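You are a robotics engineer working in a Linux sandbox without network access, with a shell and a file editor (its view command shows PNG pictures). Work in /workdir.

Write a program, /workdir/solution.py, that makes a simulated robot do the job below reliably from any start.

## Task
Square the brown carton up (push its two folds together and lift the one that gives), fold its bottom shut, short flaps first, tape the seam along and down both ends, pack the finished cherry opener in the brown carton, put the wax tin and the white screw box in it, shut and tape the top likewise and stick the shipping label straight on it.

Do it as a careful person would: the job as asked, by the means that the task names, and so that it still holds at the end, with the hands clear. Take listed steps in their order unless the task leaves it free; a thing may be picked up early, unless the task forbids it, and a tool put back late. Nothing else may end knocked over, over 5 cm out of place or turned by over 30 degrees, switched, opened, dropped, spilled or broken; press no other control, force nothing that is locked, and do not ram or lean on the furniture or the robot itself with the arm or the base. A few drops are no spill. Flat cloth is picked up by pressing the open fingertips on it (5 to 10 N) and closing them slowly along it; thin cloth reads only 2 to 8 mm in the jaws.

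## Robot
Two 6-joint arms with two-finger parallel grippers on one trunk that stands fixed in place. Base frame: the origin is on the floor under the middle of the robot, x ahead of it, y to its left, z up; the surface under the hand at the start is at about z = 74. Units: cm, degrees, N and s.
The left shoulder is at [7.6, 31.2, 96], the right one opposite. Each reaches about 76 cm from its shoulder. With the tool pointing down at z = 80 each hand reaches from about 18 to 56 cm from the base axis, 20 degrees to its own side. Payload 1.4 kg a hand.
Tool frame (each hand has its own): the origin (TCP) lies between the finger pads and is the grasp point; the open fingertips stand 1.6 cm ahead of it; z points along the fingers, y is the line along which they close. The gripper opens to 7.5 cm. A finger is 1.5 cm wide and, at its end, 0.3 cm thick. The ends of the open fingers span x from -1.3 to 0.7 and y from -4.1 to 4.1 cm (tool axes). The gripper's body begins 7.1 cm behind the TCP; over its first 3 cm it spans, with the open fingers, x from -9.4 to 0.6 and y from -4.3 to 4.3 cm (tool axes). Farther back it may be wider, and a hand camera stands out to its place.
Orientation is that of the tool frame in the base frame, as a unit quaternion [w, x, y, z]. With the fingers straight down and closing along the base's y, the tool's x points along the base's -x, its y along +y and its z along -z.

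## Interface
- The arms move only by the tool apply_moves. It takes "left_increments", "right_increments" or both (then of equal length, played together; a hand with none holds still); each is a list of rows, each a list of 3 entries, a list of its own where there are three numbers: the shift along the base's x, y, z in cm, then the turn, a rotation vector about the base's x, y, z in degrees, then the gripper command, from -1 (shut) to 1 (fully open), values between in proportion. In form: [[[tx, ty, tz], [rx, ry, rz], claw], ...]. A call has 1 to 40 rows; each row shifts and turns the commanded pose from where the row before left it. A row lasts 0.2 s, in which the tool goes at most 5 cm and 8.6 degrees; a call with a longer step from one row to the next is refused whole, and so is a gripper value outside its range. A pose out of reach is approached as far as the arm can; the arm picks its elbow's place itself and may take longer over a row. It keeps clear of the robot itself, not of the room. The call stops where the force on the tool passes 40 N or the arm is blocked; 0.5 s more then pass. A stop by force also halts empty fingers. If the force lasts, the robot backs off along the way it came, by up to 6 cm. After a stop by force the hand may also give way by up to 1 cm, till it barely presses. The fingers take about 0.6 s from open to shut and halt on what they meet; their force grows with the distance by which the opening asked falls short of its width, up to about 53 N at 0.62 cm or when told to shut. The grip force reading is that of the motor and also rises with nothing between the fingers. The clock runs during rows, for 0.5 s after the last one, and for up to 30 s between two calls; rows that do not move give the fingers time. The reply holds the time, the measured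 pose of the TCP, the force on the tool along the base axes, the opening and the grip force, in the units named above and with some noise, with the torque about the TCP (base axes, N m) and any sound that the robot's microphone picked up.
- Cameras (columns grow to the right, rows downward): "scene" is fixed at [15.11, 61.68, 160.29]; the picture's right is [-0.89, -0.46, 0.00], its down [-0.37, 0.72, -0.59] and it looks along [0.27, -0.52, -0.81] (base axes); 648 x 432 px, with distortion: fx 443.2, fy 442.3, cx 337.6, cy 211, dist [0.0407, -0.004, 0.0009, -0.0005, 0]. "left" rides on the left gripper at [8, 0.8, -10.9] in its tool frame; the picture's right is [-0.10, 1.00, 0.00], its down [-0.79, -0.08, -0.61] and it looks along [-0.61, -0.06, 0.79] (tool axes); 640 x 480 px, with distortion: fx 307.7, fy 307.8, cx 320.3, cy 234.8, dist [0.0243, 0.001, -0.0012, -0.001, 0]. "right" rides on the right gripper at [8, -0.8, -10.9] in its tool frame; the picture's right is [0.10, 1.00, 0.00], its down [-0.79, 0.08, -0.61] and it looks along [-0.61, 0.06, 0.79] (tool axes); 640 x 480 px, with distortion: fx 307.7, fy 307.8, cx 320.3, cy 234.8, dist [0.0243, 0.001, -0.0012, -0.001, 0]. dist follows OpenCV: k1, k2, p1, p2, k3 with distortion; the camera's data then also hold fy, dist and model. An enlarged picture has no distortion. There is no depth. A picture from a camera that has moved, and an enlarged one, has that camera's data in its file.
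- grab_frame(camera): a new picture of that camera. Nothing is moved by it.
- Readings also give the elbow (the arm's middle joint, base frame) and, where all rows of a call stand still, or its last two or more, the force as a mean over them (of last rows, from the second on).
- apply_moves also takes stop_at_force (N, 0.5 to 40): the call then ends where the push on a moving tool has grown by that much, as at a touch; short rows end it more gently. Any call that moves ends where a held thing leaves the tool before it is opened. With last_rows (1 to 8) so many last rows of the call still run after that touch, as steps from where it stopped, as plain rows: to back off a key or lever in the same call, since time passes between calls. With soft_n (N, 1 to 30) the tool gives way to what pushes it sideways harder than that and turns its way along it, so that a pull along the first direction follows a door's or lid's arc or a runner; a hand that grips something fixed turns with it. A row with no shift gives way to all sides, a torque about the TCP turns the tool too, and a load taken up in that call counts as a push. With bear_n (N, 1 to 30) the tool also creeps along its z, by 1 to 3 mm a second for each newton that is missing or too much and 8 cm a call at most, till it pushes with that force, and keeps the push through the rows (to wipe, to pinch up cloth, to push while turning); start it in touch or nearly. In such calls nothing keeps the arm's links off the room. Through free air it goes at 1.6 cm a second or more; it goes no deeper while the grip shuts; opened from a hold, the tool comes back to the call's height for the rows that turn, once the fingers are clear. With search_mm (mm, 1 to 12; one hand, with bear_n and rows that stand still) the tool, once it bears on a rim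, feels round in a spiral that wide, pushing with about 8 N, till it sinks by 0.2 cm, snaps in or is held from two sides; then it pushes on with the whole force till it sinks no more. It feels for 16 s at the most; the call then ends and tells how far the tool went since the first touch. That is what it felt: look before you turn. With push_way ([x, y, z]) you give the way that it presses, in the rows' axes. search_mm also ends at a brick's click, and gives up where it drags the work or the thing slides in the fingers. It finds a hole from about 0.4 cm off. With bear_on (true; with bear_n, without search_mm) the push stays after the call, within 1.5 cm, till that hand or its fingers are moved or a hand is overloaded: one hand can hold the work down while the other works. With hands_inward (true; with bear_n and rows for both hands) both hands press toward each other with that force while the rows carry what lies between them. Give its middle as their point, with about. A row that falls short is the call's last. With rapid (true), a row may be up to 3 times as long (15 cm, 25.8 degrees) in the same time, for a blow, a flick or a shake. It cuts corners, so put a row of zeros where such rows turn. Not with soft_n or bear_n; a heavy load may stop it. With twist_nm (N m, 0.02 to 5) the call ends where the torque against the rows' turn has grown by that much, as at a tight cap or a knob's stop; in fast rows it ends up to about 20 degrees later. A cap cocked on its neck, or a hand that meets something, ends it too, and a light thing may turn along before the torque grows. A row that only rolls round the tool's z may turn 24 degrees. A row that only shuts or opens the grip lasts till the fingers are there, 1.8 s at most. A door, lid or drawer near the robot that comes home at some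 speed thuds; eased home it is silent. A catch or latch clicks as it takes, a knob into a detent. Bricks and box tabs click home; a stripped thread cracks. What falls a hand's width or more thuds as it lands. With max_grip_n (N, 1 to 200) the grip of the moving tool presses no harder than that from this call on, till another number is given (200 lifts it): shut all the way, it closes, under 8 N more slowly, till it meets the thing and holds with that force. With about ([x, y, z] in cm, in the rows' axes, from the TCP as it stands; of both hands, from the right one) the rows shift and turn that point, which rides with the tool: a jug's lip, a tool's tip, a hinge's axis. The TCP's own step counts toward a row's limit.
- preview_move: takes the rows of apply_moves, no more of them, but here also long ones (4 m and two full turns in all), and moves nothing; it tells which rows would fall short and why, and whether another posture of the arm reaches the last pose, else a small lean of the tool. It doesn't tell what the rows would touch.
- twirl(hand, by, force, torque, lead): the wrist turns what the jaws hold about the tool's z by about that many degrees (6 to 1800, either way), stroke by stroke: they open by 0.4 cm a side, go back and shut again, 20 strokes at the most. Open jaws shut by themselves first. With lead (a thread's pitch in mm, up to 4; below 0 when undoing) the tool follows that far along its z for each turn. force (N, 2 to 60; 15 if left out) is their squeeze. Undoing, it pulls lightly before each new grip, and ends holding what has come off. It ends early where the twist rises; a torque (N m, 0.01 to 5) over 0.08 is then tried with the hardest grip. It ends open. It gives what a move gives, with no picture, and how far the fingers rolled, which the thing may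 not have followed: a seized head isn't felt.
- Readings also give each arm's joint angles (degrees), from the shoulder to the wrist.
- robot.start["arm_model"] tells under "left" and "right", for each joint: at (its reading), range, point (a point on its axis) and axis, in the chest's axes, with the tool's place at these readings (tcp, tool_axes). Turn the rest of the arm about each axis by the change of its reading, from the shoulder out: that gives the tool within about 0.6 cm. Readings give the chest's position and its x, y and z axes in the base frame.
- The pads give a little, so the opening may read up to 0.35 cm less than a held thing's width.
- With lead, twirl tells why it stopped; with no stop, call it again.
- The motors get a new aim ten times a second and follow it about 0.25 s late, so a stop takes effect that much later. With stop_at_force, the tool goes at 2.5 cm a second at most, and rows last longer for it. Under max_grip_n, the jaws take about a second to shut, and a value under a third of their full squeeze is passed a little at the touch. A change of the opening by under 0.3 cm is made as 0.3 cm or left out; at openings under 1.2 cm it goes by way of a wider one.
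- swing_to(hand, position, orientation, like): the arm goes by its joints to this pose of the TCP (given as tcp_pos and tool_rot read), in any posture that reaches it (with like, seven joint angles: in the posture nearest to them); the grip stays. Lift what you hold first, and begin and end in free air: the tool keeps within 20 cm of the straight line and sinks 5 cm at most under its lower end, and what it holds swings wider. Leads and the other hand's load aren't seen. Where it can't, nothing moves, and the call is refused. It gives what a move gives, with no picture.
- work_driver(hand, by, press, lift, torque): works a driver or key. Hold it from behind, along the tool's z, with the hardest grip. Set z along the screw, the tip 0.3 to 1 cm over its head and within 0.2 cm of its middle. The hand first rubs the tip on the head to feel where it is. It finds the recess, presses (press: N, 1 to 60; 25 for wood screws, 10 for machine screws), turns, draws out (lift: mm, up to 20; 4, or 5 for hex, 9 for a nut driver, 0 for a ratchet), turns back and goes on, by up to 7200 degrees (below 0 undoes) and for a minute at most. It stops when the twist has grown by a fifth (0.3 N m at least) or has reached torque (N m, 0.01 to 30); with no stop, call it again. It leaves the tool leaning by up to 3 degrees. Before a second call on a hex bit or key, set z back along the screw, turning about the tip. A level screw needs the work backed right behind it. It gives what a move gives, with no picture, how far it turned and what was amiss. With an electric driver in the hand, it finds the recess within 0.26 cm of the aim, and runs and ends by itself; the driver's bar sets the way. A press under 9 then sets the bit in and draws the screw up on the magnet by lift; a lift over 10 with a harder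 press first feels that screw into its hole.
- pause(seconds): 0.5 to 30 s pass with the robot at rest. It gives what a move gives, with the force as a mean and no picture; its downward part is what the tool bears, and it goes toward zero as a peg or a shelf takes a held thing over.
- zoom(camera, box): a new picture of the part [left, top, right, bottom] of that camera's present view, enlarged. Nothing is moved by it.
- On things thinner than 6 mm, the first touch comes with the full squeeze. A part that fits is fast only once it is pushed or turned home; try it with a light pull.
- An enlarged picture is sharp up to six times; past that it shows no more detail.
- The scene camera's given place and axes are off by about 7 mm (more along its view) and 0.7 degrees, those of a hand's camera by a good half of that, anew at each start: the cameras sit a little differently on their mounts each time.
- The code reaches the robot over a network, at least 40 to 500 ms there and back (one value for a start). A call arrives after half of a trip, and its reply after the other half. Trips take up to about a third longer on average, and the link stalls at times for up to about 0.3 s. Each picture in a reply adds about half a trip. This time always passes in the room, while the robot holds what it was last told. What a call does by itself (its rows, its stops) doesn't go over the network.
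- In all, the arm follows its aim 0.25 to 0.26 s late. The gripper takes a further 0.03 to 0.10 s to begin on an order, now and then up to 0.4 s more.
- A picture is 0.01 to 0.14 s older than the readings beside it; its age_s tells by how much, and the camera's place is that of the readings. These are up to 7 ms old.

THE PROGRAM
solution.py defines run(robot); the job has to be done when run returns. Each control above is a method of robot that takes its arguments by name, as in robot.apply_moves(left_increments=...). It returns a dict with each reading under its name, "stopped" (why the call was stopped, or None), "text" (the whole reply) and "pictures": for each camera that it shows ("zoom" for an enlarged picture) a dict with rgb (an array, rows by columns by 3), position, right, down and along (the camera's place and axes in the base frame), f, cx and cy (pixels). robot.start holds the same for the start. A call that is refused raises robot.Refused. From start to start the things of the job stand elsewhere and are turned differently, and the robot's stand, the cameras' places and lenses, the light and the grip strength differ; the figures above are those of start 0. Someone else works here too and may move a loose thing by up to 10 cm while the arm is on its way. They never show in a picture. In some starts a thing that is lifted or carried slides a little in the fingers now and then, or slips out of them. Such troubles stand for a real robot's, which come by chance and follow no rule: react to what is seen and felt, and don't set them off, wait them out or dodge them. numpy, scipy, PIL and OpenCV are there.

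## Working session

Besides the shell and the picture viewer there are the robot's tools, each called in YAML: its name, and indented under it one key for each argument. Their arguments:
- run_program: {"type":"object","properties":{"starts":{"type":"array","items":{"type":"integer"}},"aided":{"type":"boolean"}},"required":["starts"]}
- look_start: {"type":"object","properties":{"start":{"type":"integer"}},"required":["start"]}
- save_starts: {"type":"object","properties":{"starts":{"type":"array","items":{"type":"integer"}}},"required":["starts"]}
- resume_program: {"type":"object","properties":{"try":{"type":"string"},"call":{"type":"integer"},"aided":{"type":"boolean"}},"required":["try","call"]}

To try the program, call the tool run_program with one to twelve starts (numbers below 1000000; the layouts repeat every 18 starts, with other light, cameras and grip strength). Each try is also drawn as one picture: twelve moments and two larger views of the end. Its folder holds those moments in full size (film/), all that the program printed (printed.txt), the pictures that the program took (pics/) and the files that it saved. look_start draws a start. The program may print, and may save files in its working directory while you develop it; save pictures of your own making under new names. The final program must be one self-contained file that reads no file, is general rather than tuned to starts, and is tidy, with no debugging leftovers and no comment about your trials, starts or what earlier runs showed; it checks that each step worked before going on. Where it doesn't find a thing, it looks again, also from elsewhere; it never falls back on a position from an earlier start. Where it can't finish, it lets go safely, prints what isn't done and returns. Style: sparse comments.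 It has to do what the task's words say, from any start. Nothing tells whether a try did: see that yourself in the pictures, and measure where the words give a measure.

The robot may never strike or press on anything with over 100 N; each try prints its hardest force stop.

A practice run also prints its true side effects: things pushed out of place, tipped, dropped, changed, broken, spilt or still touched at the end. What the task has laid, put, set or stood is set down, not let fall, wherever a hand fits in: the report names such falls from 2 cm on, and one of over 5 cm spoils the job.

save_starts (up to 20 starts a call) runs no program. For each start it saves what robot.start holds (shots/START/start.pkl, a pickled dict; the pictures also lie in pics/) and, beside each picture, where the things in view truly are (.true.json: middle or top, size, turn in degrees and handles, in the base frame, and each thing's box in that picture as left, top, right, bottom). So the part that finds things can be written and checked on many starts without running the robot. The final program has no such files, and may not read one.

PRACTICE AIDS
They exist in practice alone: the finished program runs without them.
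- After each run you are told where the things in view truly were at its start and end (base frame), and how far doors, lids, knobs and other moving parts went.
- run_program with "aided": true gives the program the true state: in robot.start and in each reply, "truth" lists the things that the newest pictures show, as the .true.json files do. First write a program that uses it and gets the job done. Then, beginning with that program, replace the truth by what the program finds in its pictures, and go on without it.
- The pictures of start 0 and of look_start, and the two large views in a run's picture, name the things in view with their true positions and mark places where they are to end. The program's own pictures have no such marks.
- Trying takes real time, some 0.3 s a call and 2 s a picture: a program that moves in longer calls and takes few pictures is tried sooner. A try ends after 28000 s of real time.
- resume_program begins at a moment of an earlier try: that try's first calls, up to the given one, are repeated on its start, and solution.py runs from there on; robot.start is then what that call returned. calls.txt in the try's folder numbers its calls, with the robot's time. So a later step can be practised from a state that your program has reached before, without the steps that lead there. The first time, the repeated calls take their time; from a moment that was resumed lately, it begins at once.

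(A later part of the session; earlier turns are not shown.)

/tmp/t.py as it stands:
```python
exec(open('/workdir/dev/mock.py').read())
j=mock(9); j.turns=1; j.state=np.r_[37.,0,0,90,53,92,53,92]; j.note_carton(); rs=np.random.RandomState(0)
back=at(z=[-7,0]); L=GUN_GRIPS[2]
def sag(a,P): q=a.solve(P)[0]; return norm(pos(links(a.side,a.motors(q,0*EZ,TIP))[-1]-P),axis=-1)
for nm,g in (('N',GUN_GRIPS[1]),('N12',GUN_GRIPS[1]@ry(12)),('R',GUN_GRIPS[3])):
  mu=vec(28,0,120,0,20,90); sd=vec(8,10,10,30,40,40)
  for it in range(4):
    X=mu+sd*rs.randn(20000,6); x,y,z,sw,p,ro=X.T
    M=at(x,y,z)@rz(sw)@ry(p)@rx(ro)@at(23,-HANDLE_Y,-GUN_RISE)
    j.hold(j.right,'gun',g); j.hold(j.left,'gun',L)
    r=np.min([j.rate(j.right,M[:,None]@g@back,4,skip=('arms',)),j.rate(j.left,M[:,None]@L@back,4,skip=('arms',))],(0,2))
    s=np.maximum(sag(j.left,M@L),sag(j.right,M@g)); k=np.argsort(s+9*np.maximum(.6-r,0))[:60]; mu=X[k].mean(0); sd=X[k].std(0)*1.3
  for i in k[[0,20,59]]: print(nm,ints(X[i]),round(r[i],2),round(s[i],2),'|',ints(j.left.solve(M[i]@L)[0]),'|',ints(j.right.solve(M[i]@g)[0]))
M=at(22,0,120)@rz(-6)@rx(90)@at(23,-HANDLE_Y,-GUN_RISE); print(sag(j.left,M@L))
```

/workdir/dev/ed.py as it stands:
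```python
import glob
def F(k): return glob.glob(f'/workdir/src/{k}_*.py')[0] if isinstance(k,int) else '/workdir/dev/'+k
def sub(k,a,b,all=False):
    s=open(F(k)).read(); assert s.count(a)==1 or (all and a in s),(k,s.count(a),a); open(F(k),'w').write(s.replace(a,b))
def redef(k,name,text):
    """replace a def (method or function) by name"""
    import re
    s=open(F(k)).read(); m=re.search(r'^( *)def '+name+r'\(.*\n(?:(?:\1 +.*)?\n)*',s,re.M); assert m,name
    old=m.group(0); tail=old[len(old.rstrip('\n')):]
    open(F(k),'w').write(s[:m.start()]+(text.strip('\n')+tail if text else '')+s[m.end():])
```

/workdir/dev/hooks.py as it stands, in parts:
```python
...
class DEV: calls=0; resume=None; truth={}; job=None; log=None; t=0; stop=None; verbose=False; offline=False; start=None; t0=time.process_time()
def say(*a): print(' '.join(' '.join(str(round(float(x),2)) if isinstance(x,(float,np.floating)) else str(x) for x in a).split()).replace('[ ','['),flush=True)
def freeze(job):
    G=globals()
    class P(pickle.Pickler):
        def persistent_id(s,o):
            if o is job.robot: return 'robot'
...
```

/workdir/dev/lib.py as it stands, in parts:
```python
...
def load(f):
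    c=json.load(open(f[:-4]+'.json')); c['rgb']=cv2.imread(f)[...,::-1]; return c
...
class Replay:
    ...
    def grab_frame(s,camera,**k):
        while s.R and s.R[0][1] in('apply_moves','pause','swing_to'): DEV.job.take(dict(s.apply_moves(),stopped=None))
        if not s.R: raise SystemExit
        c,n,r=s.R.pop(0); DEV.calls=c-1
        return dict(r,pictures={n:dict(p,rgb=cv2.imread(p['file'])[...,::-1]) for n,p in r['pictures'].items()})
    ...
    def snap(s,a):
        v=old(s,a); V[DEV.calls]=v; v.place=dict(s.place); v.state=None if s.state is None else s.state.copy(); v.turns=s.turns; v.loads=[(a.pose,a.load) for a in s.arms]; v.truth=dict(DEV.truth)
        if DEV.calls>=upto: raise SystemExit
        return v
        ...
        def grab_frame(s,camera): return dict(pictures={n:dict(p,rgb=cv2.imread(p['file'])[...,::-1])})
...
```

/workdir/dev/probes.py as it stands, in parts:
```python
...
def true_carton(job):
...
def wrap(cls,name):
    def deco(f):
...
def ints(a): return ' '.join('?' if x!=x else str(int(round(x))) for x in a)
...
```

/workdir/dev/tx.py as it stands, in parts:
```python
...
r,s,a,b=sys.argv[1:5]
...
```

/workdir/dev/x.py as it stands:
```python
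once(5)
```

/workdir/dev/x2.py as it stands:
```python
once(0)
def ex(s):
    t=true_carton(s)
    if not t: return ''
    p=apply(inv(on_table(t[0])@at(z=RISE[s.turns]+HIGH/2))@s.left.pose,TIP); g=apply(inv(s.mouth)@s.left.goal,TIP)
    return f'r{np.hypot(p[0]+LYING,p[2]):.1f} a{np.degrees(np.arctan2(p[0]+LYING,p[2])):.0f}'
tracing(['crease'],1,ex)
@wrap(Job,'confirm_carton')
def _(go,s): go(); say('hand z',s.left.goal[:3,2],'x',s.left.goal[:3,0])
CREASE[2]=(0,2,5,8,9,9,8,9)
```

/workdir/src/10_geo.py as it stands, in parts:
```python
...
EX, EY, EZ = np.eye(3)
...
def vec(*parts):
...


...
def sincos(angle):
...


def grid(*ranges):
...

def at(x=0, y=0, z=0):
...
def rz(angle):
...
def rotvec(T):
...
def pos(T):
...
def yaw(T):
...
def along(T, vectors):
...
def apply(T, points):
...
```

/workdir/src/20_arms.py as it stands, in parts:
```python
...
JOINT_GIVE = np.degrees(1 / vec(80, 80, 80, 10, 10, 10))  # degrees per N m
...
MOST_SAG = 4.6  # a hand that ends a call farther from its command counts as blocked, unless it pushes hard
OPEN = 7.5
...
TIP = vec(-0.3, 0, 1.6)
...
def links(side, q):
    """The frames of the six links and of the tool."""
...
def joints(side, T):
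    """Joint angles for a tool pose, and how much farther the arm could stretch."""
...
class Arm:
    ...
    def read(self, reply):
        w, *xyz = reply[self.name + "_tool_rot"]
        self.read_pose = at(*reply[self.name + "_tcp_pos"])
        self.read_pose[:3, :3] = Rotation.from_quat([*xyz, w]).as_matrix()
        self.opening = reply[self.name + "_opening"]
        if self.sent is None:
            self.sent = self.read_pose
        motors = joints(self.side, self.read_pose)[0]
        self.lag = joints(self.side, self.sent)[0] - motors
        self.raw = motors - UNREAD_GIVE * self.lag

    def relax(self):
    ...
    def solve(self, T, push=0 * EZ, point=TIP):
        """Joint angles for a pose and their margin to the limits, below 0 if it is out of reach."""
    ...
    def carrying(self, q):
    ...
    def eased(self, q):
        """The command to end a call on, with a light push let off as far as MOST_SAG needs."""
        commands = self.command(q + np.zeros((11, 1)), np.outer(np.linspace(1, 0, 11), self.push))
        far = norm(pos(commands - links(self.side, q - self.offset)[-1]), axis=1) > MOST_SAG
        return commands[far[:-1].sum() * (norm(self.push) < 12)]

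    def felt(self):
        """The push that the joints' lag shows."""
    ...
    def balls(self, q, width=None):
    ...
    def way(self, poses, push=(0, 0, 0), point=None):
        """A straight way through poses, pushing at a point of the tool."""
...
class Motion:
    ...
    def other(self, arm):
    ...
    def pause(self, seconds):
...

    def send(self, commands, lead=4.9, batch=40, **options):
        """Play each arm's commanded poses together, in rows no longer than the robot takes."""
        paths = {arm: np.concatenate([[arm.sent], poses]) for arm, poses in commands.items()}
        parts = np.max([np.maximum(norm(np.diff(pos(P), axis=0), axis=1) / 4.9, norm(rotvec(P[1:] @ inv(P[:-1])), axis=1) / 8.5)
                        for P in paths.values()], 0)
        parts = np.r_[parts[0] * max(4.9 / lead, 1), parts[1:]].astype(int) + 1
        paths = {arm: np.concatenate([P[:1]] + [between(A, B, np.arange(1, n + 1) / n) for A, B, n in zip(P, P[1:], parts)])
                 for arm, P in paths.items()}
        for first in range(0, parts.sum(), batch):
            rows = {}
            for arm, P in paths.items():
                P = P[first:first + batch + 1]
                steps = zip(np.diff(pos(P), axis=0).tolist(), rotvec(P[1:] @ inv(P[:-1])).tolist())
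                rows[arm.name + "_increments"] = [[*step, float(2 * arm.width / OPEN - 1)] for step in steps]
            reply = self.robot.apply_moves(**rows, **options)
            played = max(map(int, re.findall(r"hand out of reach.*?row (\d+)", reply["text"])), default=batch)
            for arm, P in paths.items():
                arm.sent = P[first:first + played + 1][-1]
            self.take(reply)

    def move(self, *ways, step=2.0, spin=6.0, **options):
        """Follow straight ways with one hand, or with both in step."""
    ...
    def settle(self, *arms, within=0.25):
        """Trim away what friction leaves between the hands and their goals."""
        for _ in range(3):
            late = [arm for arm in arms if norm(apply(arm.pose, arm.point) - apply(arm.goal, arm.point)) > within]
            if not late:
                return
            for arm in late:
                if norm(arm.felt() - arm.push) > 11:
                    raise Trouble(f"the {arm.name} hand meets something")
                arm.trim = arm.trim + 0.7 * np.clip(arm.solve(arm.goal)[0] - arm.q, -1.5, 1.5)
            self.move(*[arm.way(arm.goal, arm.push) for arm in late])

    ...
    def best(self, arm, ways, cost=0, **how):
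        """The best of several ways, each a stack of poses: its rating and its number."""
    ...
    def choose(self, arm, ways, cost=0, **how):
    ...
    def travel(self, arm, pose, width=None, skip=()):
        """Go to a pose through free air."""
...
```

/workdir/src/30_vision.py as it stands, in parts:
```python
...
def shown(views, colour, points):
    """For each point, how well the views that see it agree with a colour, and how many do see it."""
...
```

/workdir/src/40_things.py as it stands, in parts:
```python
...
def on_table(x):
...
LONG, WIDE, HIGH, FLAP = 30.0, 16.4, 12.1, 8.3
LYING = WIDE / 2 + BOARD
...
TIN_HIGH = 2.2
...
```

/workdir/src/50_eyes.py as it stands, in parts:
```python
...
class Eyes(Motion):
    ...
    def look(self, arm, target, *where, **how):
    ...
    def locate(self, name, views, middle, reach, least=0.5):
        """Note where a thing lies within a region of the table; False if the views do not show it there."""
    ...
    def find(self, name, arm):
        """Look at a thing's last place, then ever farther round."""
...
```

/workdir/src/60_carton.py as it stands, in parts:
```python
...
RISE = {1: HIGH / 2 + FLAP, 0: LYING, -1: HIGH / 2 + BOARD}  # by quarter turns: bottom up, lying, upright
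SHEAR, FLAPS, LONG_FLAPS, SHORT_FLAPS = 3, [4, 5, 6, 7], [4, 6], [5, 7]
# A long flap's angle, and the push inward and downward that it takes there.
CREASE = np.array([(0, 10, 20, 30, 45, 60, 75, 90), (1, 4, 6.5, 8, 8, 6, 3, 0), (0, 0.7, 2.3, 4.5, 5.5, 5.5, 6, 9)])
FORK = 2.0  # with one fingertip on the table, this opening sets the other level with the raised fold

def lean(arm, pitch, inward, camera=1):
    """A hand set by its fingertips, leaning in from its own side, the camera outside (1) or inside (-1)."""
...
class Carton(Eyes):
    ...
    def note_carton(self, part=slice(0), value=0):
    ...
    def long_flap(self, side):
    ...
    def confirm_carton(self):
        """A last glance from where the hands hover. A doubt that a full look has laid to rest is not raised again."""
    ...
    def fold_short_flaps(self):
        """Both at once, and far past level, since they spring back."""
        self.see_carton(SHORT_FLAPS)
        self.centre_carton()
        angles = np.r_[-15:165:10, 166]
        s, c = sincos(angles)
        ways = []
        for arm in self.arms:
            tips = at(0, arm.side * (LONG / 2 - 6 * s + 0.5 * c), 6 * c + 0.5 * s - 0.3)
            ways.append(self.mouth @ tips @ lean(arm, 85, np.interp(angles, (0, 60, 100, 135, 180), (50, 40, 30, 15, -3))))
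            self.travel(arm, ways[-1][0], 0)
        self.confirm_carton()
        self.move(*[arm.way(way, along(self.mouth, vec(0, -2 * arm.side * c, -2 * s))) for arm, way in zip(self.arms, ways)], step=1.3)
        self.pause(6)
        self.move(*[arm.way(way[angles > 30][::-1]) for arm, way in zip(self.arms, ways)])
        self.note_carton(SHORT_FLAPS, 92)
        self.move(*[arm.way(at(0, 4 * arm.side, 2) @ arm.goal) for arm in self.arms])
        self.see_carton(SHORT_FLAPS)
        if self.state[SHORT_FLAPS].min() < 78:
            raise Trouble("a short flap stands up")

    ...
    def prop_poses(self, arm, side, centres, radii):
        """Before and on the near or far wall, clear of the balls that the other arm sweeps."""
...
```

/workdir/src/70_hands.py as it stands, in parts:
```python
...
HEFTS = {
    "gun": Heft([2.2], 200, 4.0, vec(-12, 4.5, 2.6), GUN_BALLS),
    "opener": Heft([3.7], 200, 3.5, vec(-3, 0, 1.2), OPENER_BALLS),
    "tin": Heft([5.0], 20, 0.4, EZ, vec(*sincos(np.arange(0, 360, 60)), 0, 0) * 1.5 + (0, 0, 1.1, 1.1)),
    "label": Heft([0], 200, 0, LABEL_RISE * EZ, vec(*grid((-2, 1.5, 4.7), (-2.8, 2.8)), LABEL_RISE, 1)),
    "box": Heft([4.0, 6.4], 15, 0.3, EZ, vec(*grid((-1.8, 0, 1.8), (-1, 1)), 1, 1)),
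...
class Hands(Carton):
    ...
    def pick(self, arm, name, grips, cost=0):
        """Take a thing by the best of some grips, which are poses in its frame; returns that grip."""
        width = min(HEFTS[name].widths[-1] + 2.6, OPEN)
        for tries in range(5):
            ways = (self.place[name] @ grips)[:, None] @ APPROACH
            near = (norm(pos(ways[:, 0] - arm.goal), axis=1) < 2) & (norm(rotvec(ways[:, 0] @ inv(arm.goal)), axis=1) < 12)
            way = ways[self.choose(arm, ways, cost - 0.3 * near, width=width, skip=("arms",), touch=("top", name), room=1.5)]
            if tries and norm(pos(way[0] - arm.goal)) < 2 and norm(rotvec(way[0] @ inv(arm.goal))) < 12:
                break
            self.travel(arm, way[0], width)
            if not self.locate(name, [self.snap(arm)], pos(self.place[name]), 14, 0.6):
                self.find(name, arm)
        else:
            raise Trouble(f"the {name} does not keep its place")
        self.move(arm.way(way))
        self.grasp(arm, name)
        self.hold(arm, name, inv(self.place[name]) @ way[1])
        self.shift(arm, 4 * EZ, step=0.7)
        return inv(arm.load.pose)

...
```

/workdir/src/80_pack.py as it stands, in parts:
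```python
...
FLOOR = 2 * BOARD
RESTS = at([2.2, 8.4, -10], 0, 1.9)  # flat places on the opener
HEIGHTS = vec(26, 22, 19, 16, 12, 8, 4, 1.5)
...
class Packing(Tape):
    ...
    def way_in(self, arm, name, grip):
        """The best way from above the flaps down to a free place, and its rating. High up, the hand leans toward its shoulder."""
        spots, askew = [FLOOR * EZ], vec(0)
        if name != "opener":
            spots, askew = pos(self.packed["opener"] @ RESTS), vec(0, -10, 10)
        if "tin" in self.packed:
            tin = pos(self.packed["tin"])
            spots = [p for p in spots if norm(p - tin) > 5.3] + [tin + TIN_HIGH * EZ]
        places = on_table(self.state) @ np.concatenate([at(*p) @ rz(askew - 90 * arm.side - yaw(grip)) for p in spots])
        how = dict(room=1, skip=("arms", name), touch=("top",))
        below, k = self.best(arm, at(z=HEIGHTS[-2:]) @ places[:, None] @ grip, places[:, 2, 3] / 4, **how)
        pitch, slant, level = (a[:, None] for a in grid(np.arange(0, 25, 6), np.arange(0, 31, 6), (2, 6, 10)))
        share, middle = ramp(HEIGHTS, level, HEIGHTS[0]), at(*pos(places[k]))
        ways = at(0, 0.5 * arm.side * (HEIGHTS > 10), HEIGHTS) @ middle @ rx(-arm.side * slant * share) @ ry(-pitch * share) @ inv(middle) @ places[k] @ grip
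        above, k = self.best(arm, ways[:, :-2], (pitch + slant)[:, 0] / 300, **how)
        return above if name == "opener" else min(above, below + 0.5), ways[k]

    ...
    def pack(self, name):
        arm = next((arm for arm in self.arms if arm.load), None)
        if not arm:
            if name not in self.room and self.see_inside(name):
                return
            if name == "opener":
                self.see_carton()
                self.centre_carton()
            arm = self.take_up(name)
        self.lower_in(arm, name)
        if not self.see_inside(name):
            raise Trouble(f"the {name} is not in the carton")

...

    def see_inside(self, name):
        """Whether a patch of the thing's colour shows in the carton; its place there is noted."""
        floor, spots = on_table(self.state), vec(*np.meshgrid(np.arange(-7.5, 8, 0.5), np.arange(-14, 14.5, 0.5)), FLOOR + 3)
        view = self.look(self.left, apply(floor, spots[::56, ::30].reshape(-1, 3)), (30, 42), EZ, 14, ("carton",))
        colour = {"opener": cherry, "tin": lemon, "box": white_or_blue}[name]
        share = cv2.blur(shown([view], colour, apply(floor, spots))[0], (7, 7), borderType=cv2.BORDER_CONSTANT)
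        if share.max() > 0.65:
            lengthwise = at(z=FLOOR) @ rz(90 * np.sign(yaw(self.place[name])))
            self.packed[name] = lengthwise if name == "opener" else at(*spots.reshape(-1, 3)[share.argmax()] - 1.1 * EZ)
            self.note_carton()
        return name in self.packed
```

```bash
cd /workdir && cp -r src /tmp/src_084 && cat > /tmp/e.py <<'EOF'
exec(open('/workdir/dev/ed.py').read())
sub(60,'''# A long flap's angle, and the push inward and downward that it takes there.
CREASE = np.array([(0, 10, 20, 30, 45, 60, 75, 90), (1, 4, 6.5, 8, 8, 6, 3, 0), (0, 0.7, 2.3, 4.5, 5.5, 5.5, 6, 9)])
''','')
redef(60,'crease','''
    def crease(self, side, angle):
        """Fold the near (-1) or far (1) long flap with one hand, while the other props the opposite wall."""
        (arm, prop), hinge = self.arms[::-side], self.mouth @ at(side * LYING)

        def on_flap(angle, gap=0.3):
            (s, c), radius = sincos(angle), np.interp(angle, (45, 90), (6.4, 5.2))
            return hinge @ at(side * (gap * c - radius * s), 0, radius * c + gap * s), along(hinge, vec(-side * c, 0, -s))

        tips, normals = on_flap(np.r_[angle, np.linspace(angle, 90, 7), 90], np.r_[4.3, [0.3] * 7, 7])
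        overhang, slant = grid(np.arange(0, 41, 5), np.arange(25, 46, 5))
        hands, cost = lean(arm, 90 - side * overhang, slant), (np.abs(overhang - 30) + np.abs(slant - 35)) / 60
        hand = hands[self.choose(arm, tips @ hands[:, None], cost, push=normals * np.c_[[0, 6, *[10] * 6, 0]], skip=("carton", "arms"), width=0)]
        hold = self.prop_poses(prop, -side, *arm.balls(arm.solve(tips @ hand)[0], 0))
        self.travel(prop, hold[0], 0)
        self.travel(arm, tips[0] @ hand, 0)
        self.confirm_carton()
        self.settle(*self.arms, within=0.3)

        def press(angle, force):
            tip, normal = on_flap(angle)
            self.move(arm.way(tip @ hand, force * normal), prop.way(hold[1], force * normal * (-1, -1, 0)), step=0.9)
            x, _, z = apply(inv(hinge) @ arm.pose, TIP)
            return np.degrees(np.arctan2(-side * x, z)) + 3

        force, angle = 6, press(angle, 0)
        for _ in range(24):  # the crease gives all at once, so push no harder than it takes to keep it going
            last, angle = angle, press(min(angle + 12, 90), force)
            force = min(force + min(0.08 * (10 - angle + last), 0.7), 13)
            if angle > 75:
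                press(90, 9)
                self.pause(10)
                break
        self.move(arm.way(on_flap(min(angle, 90), 7)[0] @ hand), prop.way(hold[0]))
        self.note_carton(self.long_flap(side), 0.62 * min(angle, 84))
''')
sub(60,'self.state[SHORT_FLAPS].min() < 78','self.state[SHORT_FLAPS].min() < 82')
sub(20,'''        if self.sent is None:
            self.sent = self.read_pose
        motors = joints(self.side, self.read_pose)[0]
''','''        motors = joints(self.side, self.read_pose)[0]
        if self.sent is None:
            self.sent = links(self.side, motors + (self.opening > 1.4) * self.carrying(motors) * JOINT_GIVE)[-1]
''')
sub(20,'''axis=1) > MOST_SAG
''','''axis=1) > MOST_SAG - 0.7
''')
sub(20,'lead=4.9, batch=40','lead=4.9, batch=38')
sub(20,'''        for first in range(0, parts.sum(), batch):
            rows = {}
            for arm, P in paths.items():
                P = P[first:first + batch + 1]
                steps = zip(np.diff(pos(P), axis=0).tolist(), rotvec(P[1:] @ inv(P[:-1])).tolist())
''','''        catch_up = [([0, 0, 0], [0, 0, 0])] * 2 * any(arm.load and arm.load.weight > 2 for arm in paths)
        for first in range(0, parts.sum(), batch):
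            rows = {}
            for arm, P in paths.items():
                P = P[first:first + batch + 1]
                steps = [*zip(np.diff(pos(P), axis=0).tolist(), rotvec(P[1:] @ inv(P[:-1])).tolist()), *catch_up]
''')
sub(80,'at([2.2, 8.4, -10], 0, 1.9)  # flat places on the opener','at([2.1, 8.1, -8.7], 0, 1.9)  # flat places on the opener, clear of where the short flaps swing')
sub(80,'+ [tin + TIN_HIGH * EZ]','+ [tin + TIN_HIGH * EZ] * int(abs(tin[1]) < 5.5)')
sub(80,'''        below, k = self.best(arm, at(z=HEIGHTS[-2:]) @ places[:, None] @ grip, places[:, 2, 3] / 4, **how)''',
'''        cost = np.repeat(np.abs(spots) @ (0, 0.07, 0.4), len(askew))
        below, k = self.best(arm, at(z=HEIGHTS[-2:]) @ places[:, None] @ grip, cost, **how)''')
redef(80,'see_inside','''
    def see_inside(self, name):
        """Whether a patch of the thing's colour shows in the carton; its place there is noted."""
        floor, spots = on_table(self.state), vec(*np.meshgrid(np.arange(-7.5, 8, 0.5), np.arange(-14, 14.5, 0.5)), FLOOR + 3)
        colour, views = {"opener": cherry, "tin": lemon, "box": white_or_blue}[name], []
        for arm in self.arms:
            views.append(self.look(arm, apply(floor, spots[::56, ::30].reshape(-1, 3)), (30, 42), EZ, 14, ("carton",)))
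            share = cv2.blur(shown(views, colour, apply(floor, spots))[0], (7, 7), borderType=cv2.BORDER_CONSTANT)
            if share.max() > 0.65:
                lengthwise = at(z=FLOOR) @ rz(90 * np.sign(yaw(self.place[name])))
                self.packed[name] = lengthwise if name == "opener" else at(*spots[share > share.max() - 0.1].mean(0) - 1.1 * EZ)
                self.note_carton()
                return True
        return False
''')
sub(70,'''        width = min(HEFTS[name].widths[-1] + 2.6, OPEN)
''','''        width, steady = min(HEFTS[name].widths[-1] + 2.6, OPEN), False
''')
sub(70,'''            if not self.locate(name, [self.snap(arm)], pos(self.place[name]), 14, 0.6):
                self.find(name, arm)
''','''            last = pos(self.place[name])
            if not self.locate(name, [self.snap(arm)], last, 14, 0.6) and not steady:
                steady = norm(pos(self.find(name, arm)) - last) < 1.5
''')
EOF
python3 /tmp/e.py; sed -i '/^CREASE/d; /^tracing/d; /confirm_carton/,+1d' dev/x2.py; cat >> dev/x2.py <<'EOF'
@wrap(Job,'move')
def _(go,s,*w,**k):
    go()
    if any(f.name=='press' for f in traceback.extract_stack()):
        s.robot.grab_frame(camera='scene'); t=true_carton(s); a=w[0][0]; side=-a.side
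        p=apply(inv(on_table(t[0])@at(z=RISE[s.turns]+HIGH/2))@a.pose,TIP); x=LYING-side*p[0]
        say(f' #{DEV.calls}',a.name[0],f'F{norm(a.push):.1f}',ints(a.felt()),f'off {norm(pos(a.sent-a.read_pose)):.1f} {norm(pos(s.other(a).sent-s.other(a).read_pose)):.1f} r{np.hypot(x,p[2]):.1f} a{np.degrees(np.arctan2(x,p[2])):.0f}',t[0][:3],ints(t[0][4:]))
EOF
python3 dev/build.py x2.py from=84:2:20 stop=5; for a in "3 276 280" "4 340 344" "4 489 493"; do dev/py dev/tx.py 84 $a | cut -c1-220; done
```

```text
resume 084_start2 call 131
2064 lines
276 apply t580 l [40.4 17.6 91.6] q -6 18 0 125 17 35 67 lag 0 1 0 0 -1 0 F 2 1 0 o7.48 g0 | r [ 30.7 -16.5 113.4] q 42 -24 0 100 67 96 -88 lag -1 -1 1 0 0 0 F 0 0 -1 o4.69 g0 |  
277 apply t588 l [40.4 17.6 91.6] q -6 19 0 125 17 35 67 lag 0 1 0 0 0 0 F 1 0 0 o7.48 g0 | r [ 34.  -18.2  91.5] q -9 0 0 160 -26 37 91 lag -1 1 1 1 1 -1 F 1 -1 0 o7.48 g0 |  
280 apply t589 l [40.4 17.6 91.6] q -6 19 0 125 17 35 67 lag 0 1 0 0 0 0 F 0 1 0 o7.48 g0 | r [ 34.1 -17.8  91.7] q -8 0 0 160 -27 38 92 lag -1 0 0 1 1 -1 F 0 0 1 o7.48 g0 |  
341 apply t769 l [30.9 24.3 83.8] q 11 15 0 122 44 90 12 lag -1 0 0 0 0 -1 F -2 1 0 o6.28 g0 | r [ 28.7 -25.7 100.1] q -37 -3 0 143 71 20 79 lag -1 1 0 1 0 -1 F 1 0 -1 o7.48 g0 |  
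343 apply t772 l [30.  24.3 79.4] q 12 20 0 128 33 90 12 lag 0 3 1 -4 0 0 F -3 0 17 o6.27 g0 | r [ 28.7 -25.7 100.1] q -37 -3 0 143 71 20 79 lag -1 1 0 1 0 -1 F 0 0 -1 o7.48 g0 |  
344 apply t773 l [30.  24.2 79.7] q 11 19 0 128 33 89 12 lag -1 0 0 0 1 0 F -2 0 0 o7.47 g0 | r [ 28.8 -25.6 100.1] q -37 -3 0 143 70 20 80 lag 0 0 0 0 0 0 F 0 -1 0 o7.48 g0 |  
489 apply t1041 l [26.2 -0.5 85.7] q 64 5 0 156 -38 96 -46 lag 0 1 -1 0 0 0 F 1 -1 2 o0.0 g0 | r [ 28.8 -17.8 101.4] q 20 -3 0 99 73 74 -12 lag 0 0 0 0 0 0 F -1 -1 0 o0.0 g41 |  
490 apply t1045 l [26.2 -0.5 85.6] q 64 5 0 156 -38 96 -46 lag 0 1 -1 0 -1 0 F 0 1 0 o0.0 g0 | r [50.  -2.1 95.2] q 32 22 0 96 17 75 -62 lag 0 0 1 -1 0 0 F 1 0 3 o0.0 g40 |  
493 apply t1047 l [25.9 -0.3 85.7] q 64 5 0 156 -38 96 -46 lag 0 1 0 0 0 0 F 2 -1 -3 o2.0 g0 | r [50.1 -2.2 95.2] q 32 22 0 96 18 75 -62 lag 0 0 0 -1 0 0 F -4 -1 -2 o2.0 g0 |  
```

```bash
cd /workdir && cat > /tmp/e.py <<'EOF'
exec(open('/workdir/dev/ed.py').read())
sub(20,'''            late = [arm for arm in arms if norm(apply(arm.pose, arm.point) - apply(arm.goal, arm.point)) > within]
''','''            misses = {arm: norm(apply(arm.pose - arm.goal, arm.point)) for arm in arms}
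            late = [arm for arm in arms if misses[arm] > within]
''')
sub(20,'if norm(arm.felt() - arm.push) > 11:','if misses[arm] > 1 and norm(arm.felt() - arm.push) > 11:')
EOF
python3 /tmp/e.py; python3 dev/build.py x2.py from=84:2:20 stop=5
```

```text
resume 084_start2 call 131
2065 lines
```

resume_program:
  try: "084_start2"
  call: 131
  aided: true

```text
start 2: the program ran to its end; ended at 381 s after 41 calls; force stops 0; side effects: none; picture: runs/088_start2/film.png
truly, at the start (base frame, cm): brown carton middle [46.1, 2.9, 74.2], turned -97.0 degrees; finished cherry opener middle [41.7, 31.9, 76.0], turned -177.0 degrees; brown carton inside top [40.7, 3.6, 82.6], turned -97.0 degrees; wax tin middle [60.8, 27.0, 75.1], turned -13.0 degrees; white screw box middle [72.6, 36.7, 75.0], turned -45.0 degrees; shipping label middle [76.4, -35.1, 81.5], turned -105.0 degrees; brown carton left bottom flap middle [37.2, 10.9, 74.9], turned to 0.0 degrees (shut 90.0, open 0.0); brown carton back bottom flap middle [33.8, -12.1, 75.1], turned to 0.0 degrees (shut 90.0, open 0.0); brown carton left wall middle [47.0, 9.6, 74.9], turned to 2.0 degrees (shut 90.0, open 0.0); brown carton front bottom flap middle [36.0, 4.2, 74.2], turned to 0.0 degrees (shut 90.0, open 0.0); brown carton back wall middle [44.0, -13.5, 75.1], turned to 178.0 degrees (shut 90.0, open 0.0); brown carton left top flap middle [56.8, 8.3, 74.9], turned to 0.0 degrees (shut 90.0, open 0.0); brown carton front top flap middle [56.3, 1.5, 74.2], turned to 0.0 degrees (shut 90.0, open 0.0); brown carton back top flap middle [54.2, -14.8, 75.1], turned to 0.0 degrees (shut 90.0, open 0.0); blue tape gun middle [45.4, -37.6, 76.9], turned 10.0 degrees
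truly, at the end (base frame, cm): brown carton middle [28.9, 0.9, 88.4], turned -96.0 degrees; finished cherry opener middle [41.7, 31.9, 76.0], turned -177.0 degrees; brown carton inside top [37.3, 0.0, 93.9], turned -96.0 degrees; wax tin middle [60.8, 27.0, 75.1], turned -13.0 degrees; white screw box middle [72.6, 36.7, 75.0], turned -45.0 degrees; shipping label middle [76.4, -35.1, 81.5], turned -105.0 degrees; brown carton right bottom flap middle [36.2, -11.1, 93.5], turned to 97.7 degrees (shut 90.0, open 0.0); brown carton front bottom flap middle [32.3, 0.5, 97.0], turned to 53.5 degrees (shut 90.0, open 0.0); brown carton right wall middle [35.7, -15.3, 88.4], turned to 89.0 degrees (shut 90.0, open 0.0); brown carton back bottom flap middle [42.3, -0.8, 97.0], turned to 53.3 degrees (shut 90.0, open 0.0); brown carton left bottom flap middle [38.4, 10.8, 93.6], turned to 96.3 degrees (shut 90.0, open 0.0); brown carton back wall middle [45.7, -1.2, 88.4], turned to 91.0 degrees (shut 90.0, open 0.0); brown carton right top flap middle [35.6, -15.2, 78.5], turned to 0.0 degrees (shut 90.0, open 0.0); brown carton left wall middle [38.9, 14.9, 88.4], turned to 89.0 degrees (shut 90.0, open 0.0); brown carton front top flap middle [29.0, 0.9, 78.1], turned to 1.6 degrees (shut 90.0, open 0.0); brown carton back top flap middle [45.6, -1.2, 78.1], turned to 1.2 degrees (shut 90.0, open 0.0)
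truly, parts that move: brown carton left bottom flap turns from 90 (shut) to 0 (open) degrees: 0 at the start, 0 to 96.3 on the way, 96.3 at the end; brown carton back bottom flap turns from 90 (shut) to 0 (open) degrees: 0 at the start, 0 to 53.4 on the way, 53.3 at the end; brown carton left wall turns from 90 (shut) to 0 (open) degrees: 2 at the start, 2 to 89 on the way, 89 at the end; brown carton front bottom flap turns from 90 (shut) to 0 (open) degrees: 0 at the start, 0 to 90.6 on the way, 53.5 at the end; brown carton back wall turns from 90 (shut) to 0 (open) degrees: 178 at the start, 88.3 to 178 on the way, 91 at the end; brown carton left top flap turns from 90 (shut) to 0 (open) degrees: 0 at the start, 0 to 0 on the way, 0 at the end; brown carton front top flap turns from 90 (shut) to 0 (open) degrees: 0 at the start, 0 to 2 on the way, 1.6 at the end; brown carton back top flap turns from 90 (shut) to 0 (open) degrees: 0 at the start, -0.8 to 3.7 on the way, 1.2 at the end
```

```bash
cd /workdir && cut -c1-130 runs/088_start2/printed.txt
```

```text
== 4 fold the bottom's long flaps #131 t319 cpu0
#135 see k1 [38.2 -0.4 -2. ] 88 0 94 53 97 d [0.5 -0.3 -2.2] m0.87/1 | e [0.4 -0.1 -0.1] 88 0 96 53 98 tilt 90
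#139 confirm [-0.2 1. -0.1 0.2] 1.0
#142 l F0.0 1 -1 -1 off 0.7 0.5 r6.7 a-7 [37.9 -0.3 -2.5] 2 96 53 98
#144 l F6.0 5 -2 -3 off 2.9 3.2 r7.4 a16 [37.1 -0.3 -6.6] 15 96 53 98
#146 l F5.5 6 -2 -5 off 4.0 3.1 r7.3 a19 [37.3 -0.2 -6.6] 19 96 53 98
#148 l F5.9 7 -1 -5 off 4.5 3.3 r7.1 a20 [37.4 -0.3 -7.2] 21 96 53 98
#150 l F6.6 7 -1 -5 off 4.4 3.3 r7.0 a21 [37.4 -0.3 -7.2] 23 96 53 98
#152 l F7.3 6 -1 -5 off 4.1 3.1 r6.8 a25 [37.4 -0.2 -7.2] 27 96 53 98
#154 l F7.8 7 -1 -4 off 4.2 3.1 r6.5 a29 [37.4 -0.1 -6.6] 32 96 53 98
#156 l F8.3 6 -1 -4 off 4.1 3.1 r6.5 a36 [37.3 -0.1 -6.6] 39 96 53 98
#158 l F8.6 6 -1 -4 off 3.8 2.9 r6.5 a44 [37.3 -0.1 -6.6] 48 ? 53 98
#160 l F8.7 4 -1 -5 off 3.1 3.1 r6.9 a55 [37.3 -0.1 -6.6] 60 ? 53 98
#162 l F8.5 3 0 -6 off 2.7 2.1 r7.1 a71 [37.3 -0.1 -6.6] 78 ? 53 98
#164 l F7.8 0 -1 -7 off 2.9 0.5 r7.1 a84 [37.2 -0.1 -6.6] 91 ? 53 98
#166 l F9.0 0 -1 -10 off 4.1 0.3 r7.0 a83 [37.2 -0.1 -6.6] 91 ? 53 98
#172 see k1 [37.4 0.1 -5.9] 89 53 94 54 97 d [-0.7 0.5 -3.9] m0.76/1 | e [0.4 0.1 0.7] 89 54 96 53 98 tilt 90
halt at 5 #172 t380 cpu2
                                                                                                                                  
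```

```bash
cd /workdir && cat > /tmp/e.py <<'EOF'
exec(open('/workdir/dev/ed.py').read())
sub(60,'6, press(angle, 0)','6, press(angle, 2.5)')
EOF
python3 /tmp/e.py; cat dev/t.py; time dev/both dev/t.py | cut -c1-260
```

```text
exec(open('/workdir/dev/mock.py').read())
def inside_(s,n):
    if not getattr(s,'dropped',None)==n: return False
    P=inv(on_table(s.state))@s.place[n]; s.packed[n]=at(z=FLOOR)@rz(90*np.sign(yaw(s.place[n]))) if n=='opener' else at(*pos(P)[:2],FLOOR+1.9); s.note_carton(); return True
Job.see_inside=inside_
@wrap(Job,'lower_in')
def _(go,s,a,n): go(); s.dropped=n
@wrap(Job,'see_tape')
def _(go,s):
    go()
    for a in s.arms: s.bare[a.name][:]=s.state[4]<75
def f(j):
    for a in j.arms: a.base=at(-.7); a.idle=True
    for k,(n,step) in enumerate(j.steps()):
        if k: step(); LOG.append(f'[{k}:{ints(j.state[:2])}]' if k in(1,2,4,5,6,7,12) else '')
WARN=.2;trial(f,KS)
0 [1:37 -12] [2:35 -1]  [4:35 -1] [5:35 0] [6:40 -6] [7:37 -2] [12:40 6] | 1348s cpu30
1 [1:31 -1] carry0.2(self@1)(gun@0) [2:35 0]  [4:35 0] pick:r0.2(gun@1) [5:35 0] [6:35 0] [7:35 0] prop_poses:r0.0(leaflet@0) [12:36 6] | 1294s cpu34
2 [1:35 -6] [2:36 0]  [4:36 0] [5:36 0] [6:40 -6] [7:37 0] [12:42 2] | 1301s cpu34
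3 [1:34 -10] carry0.1(joint@3 q3)(joint@7 q4) [2:34 -2]  [4:37 -2] [5:37 0] carry0.1(joint@0 q4)(self@10) [6:40 -6] [7:37 -2] [12:40 0] | 1358s cpu38
4 [1:42 -9] [2:40 -6]  [4:37 -2] [5:37 0] [6:37 -6] [7:37 -2] [12:42 0] | 1381s cpu38
5 [1:37 -1] [2:37 -1]  [4:37 -1] [5:41 4] [6:37 3] [7:37 0] put:l0.2(top@2) [12:42 2] | 1323s cpu35
6 [1:35 -1] [2:37 -3]  [4:37 0] [5:37 0] [6:37 -6] [7:37 0] [12:42 2] | 1296s cpu32
7 [1:32 -5] [2:37 -3]  [4:37 0] [5:37 0] [6:37 -3] [7:37 0] [12:42 2] | 1357s cpu36
8 [1:32 -3] carry0.1(joint@7 q4)(self@0) [2:34 0]  [4:34 0] pick:r0.2(gun@1) [5:34 0] carry-0.0(joint@0 q4)(joint@3 q4) [6:34 0] [7:34 0] [12:38 6] | 1317s cpu36
9 [1:35 0] [2:35 0]  [4:35 0] [5:41 4] [6:37 0] [7:37 0] [12:42 2] | 1273s cpu29
10 [1:36 -16] [2:37 -4]  [4:37 -4] [5:34 -2] [6:40 -4] [7:37 -4] [12:42 0] | 1315s cpu36
11 [1:37 -7] [2:37 0]  [4:37 0] [5:37 0] [6:40 -6] [7:37 0] [12:42 2] | 1271s cpu29
12 [1:42 0] [2:40 3]  [4:37 0] [5:37 0] carry0.1(opener@10)(gun@10) [6:40 0] [7:37 0] [12:42 2] | 1275s cpu33
13 [1:36 -14] [2:40 -6]  [4:37 -2] [5:37 0] [6:40 -6] [7:37 -2] [12:42 0] | 1399s cpu38
14 [1:35 -7] [2:37 -6]  [4:37 0] [5:37 0] [6:40 -6] [7:37 0] [12:42 2] | 1300s cpu36
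15 [1:37 0] [2:37 0]  [4:37 0] [5:41 4] [6:37 3] [7:37 0] put:l0.2(top@2) [12:42 2] | 1332s cpu34
16 [1:35 -1] [2:35 -1]  [4:35 -1] [5:35 -1] [6:37 -6] [7:37 0] [12:42 2] | 1237s cpu29
17 [1:43 -3] [2:37 -6]  [4:37 0] [5:37 0] [6:40 -6] [7:37 0] [12:42 2] | 1289s cpu33
real	5m13.657s
user	9m49.839s
sys	0m14.098s
```

```bash
cd /workdir && python3 dev/build.py x.py
```

```text
2051 lines
```

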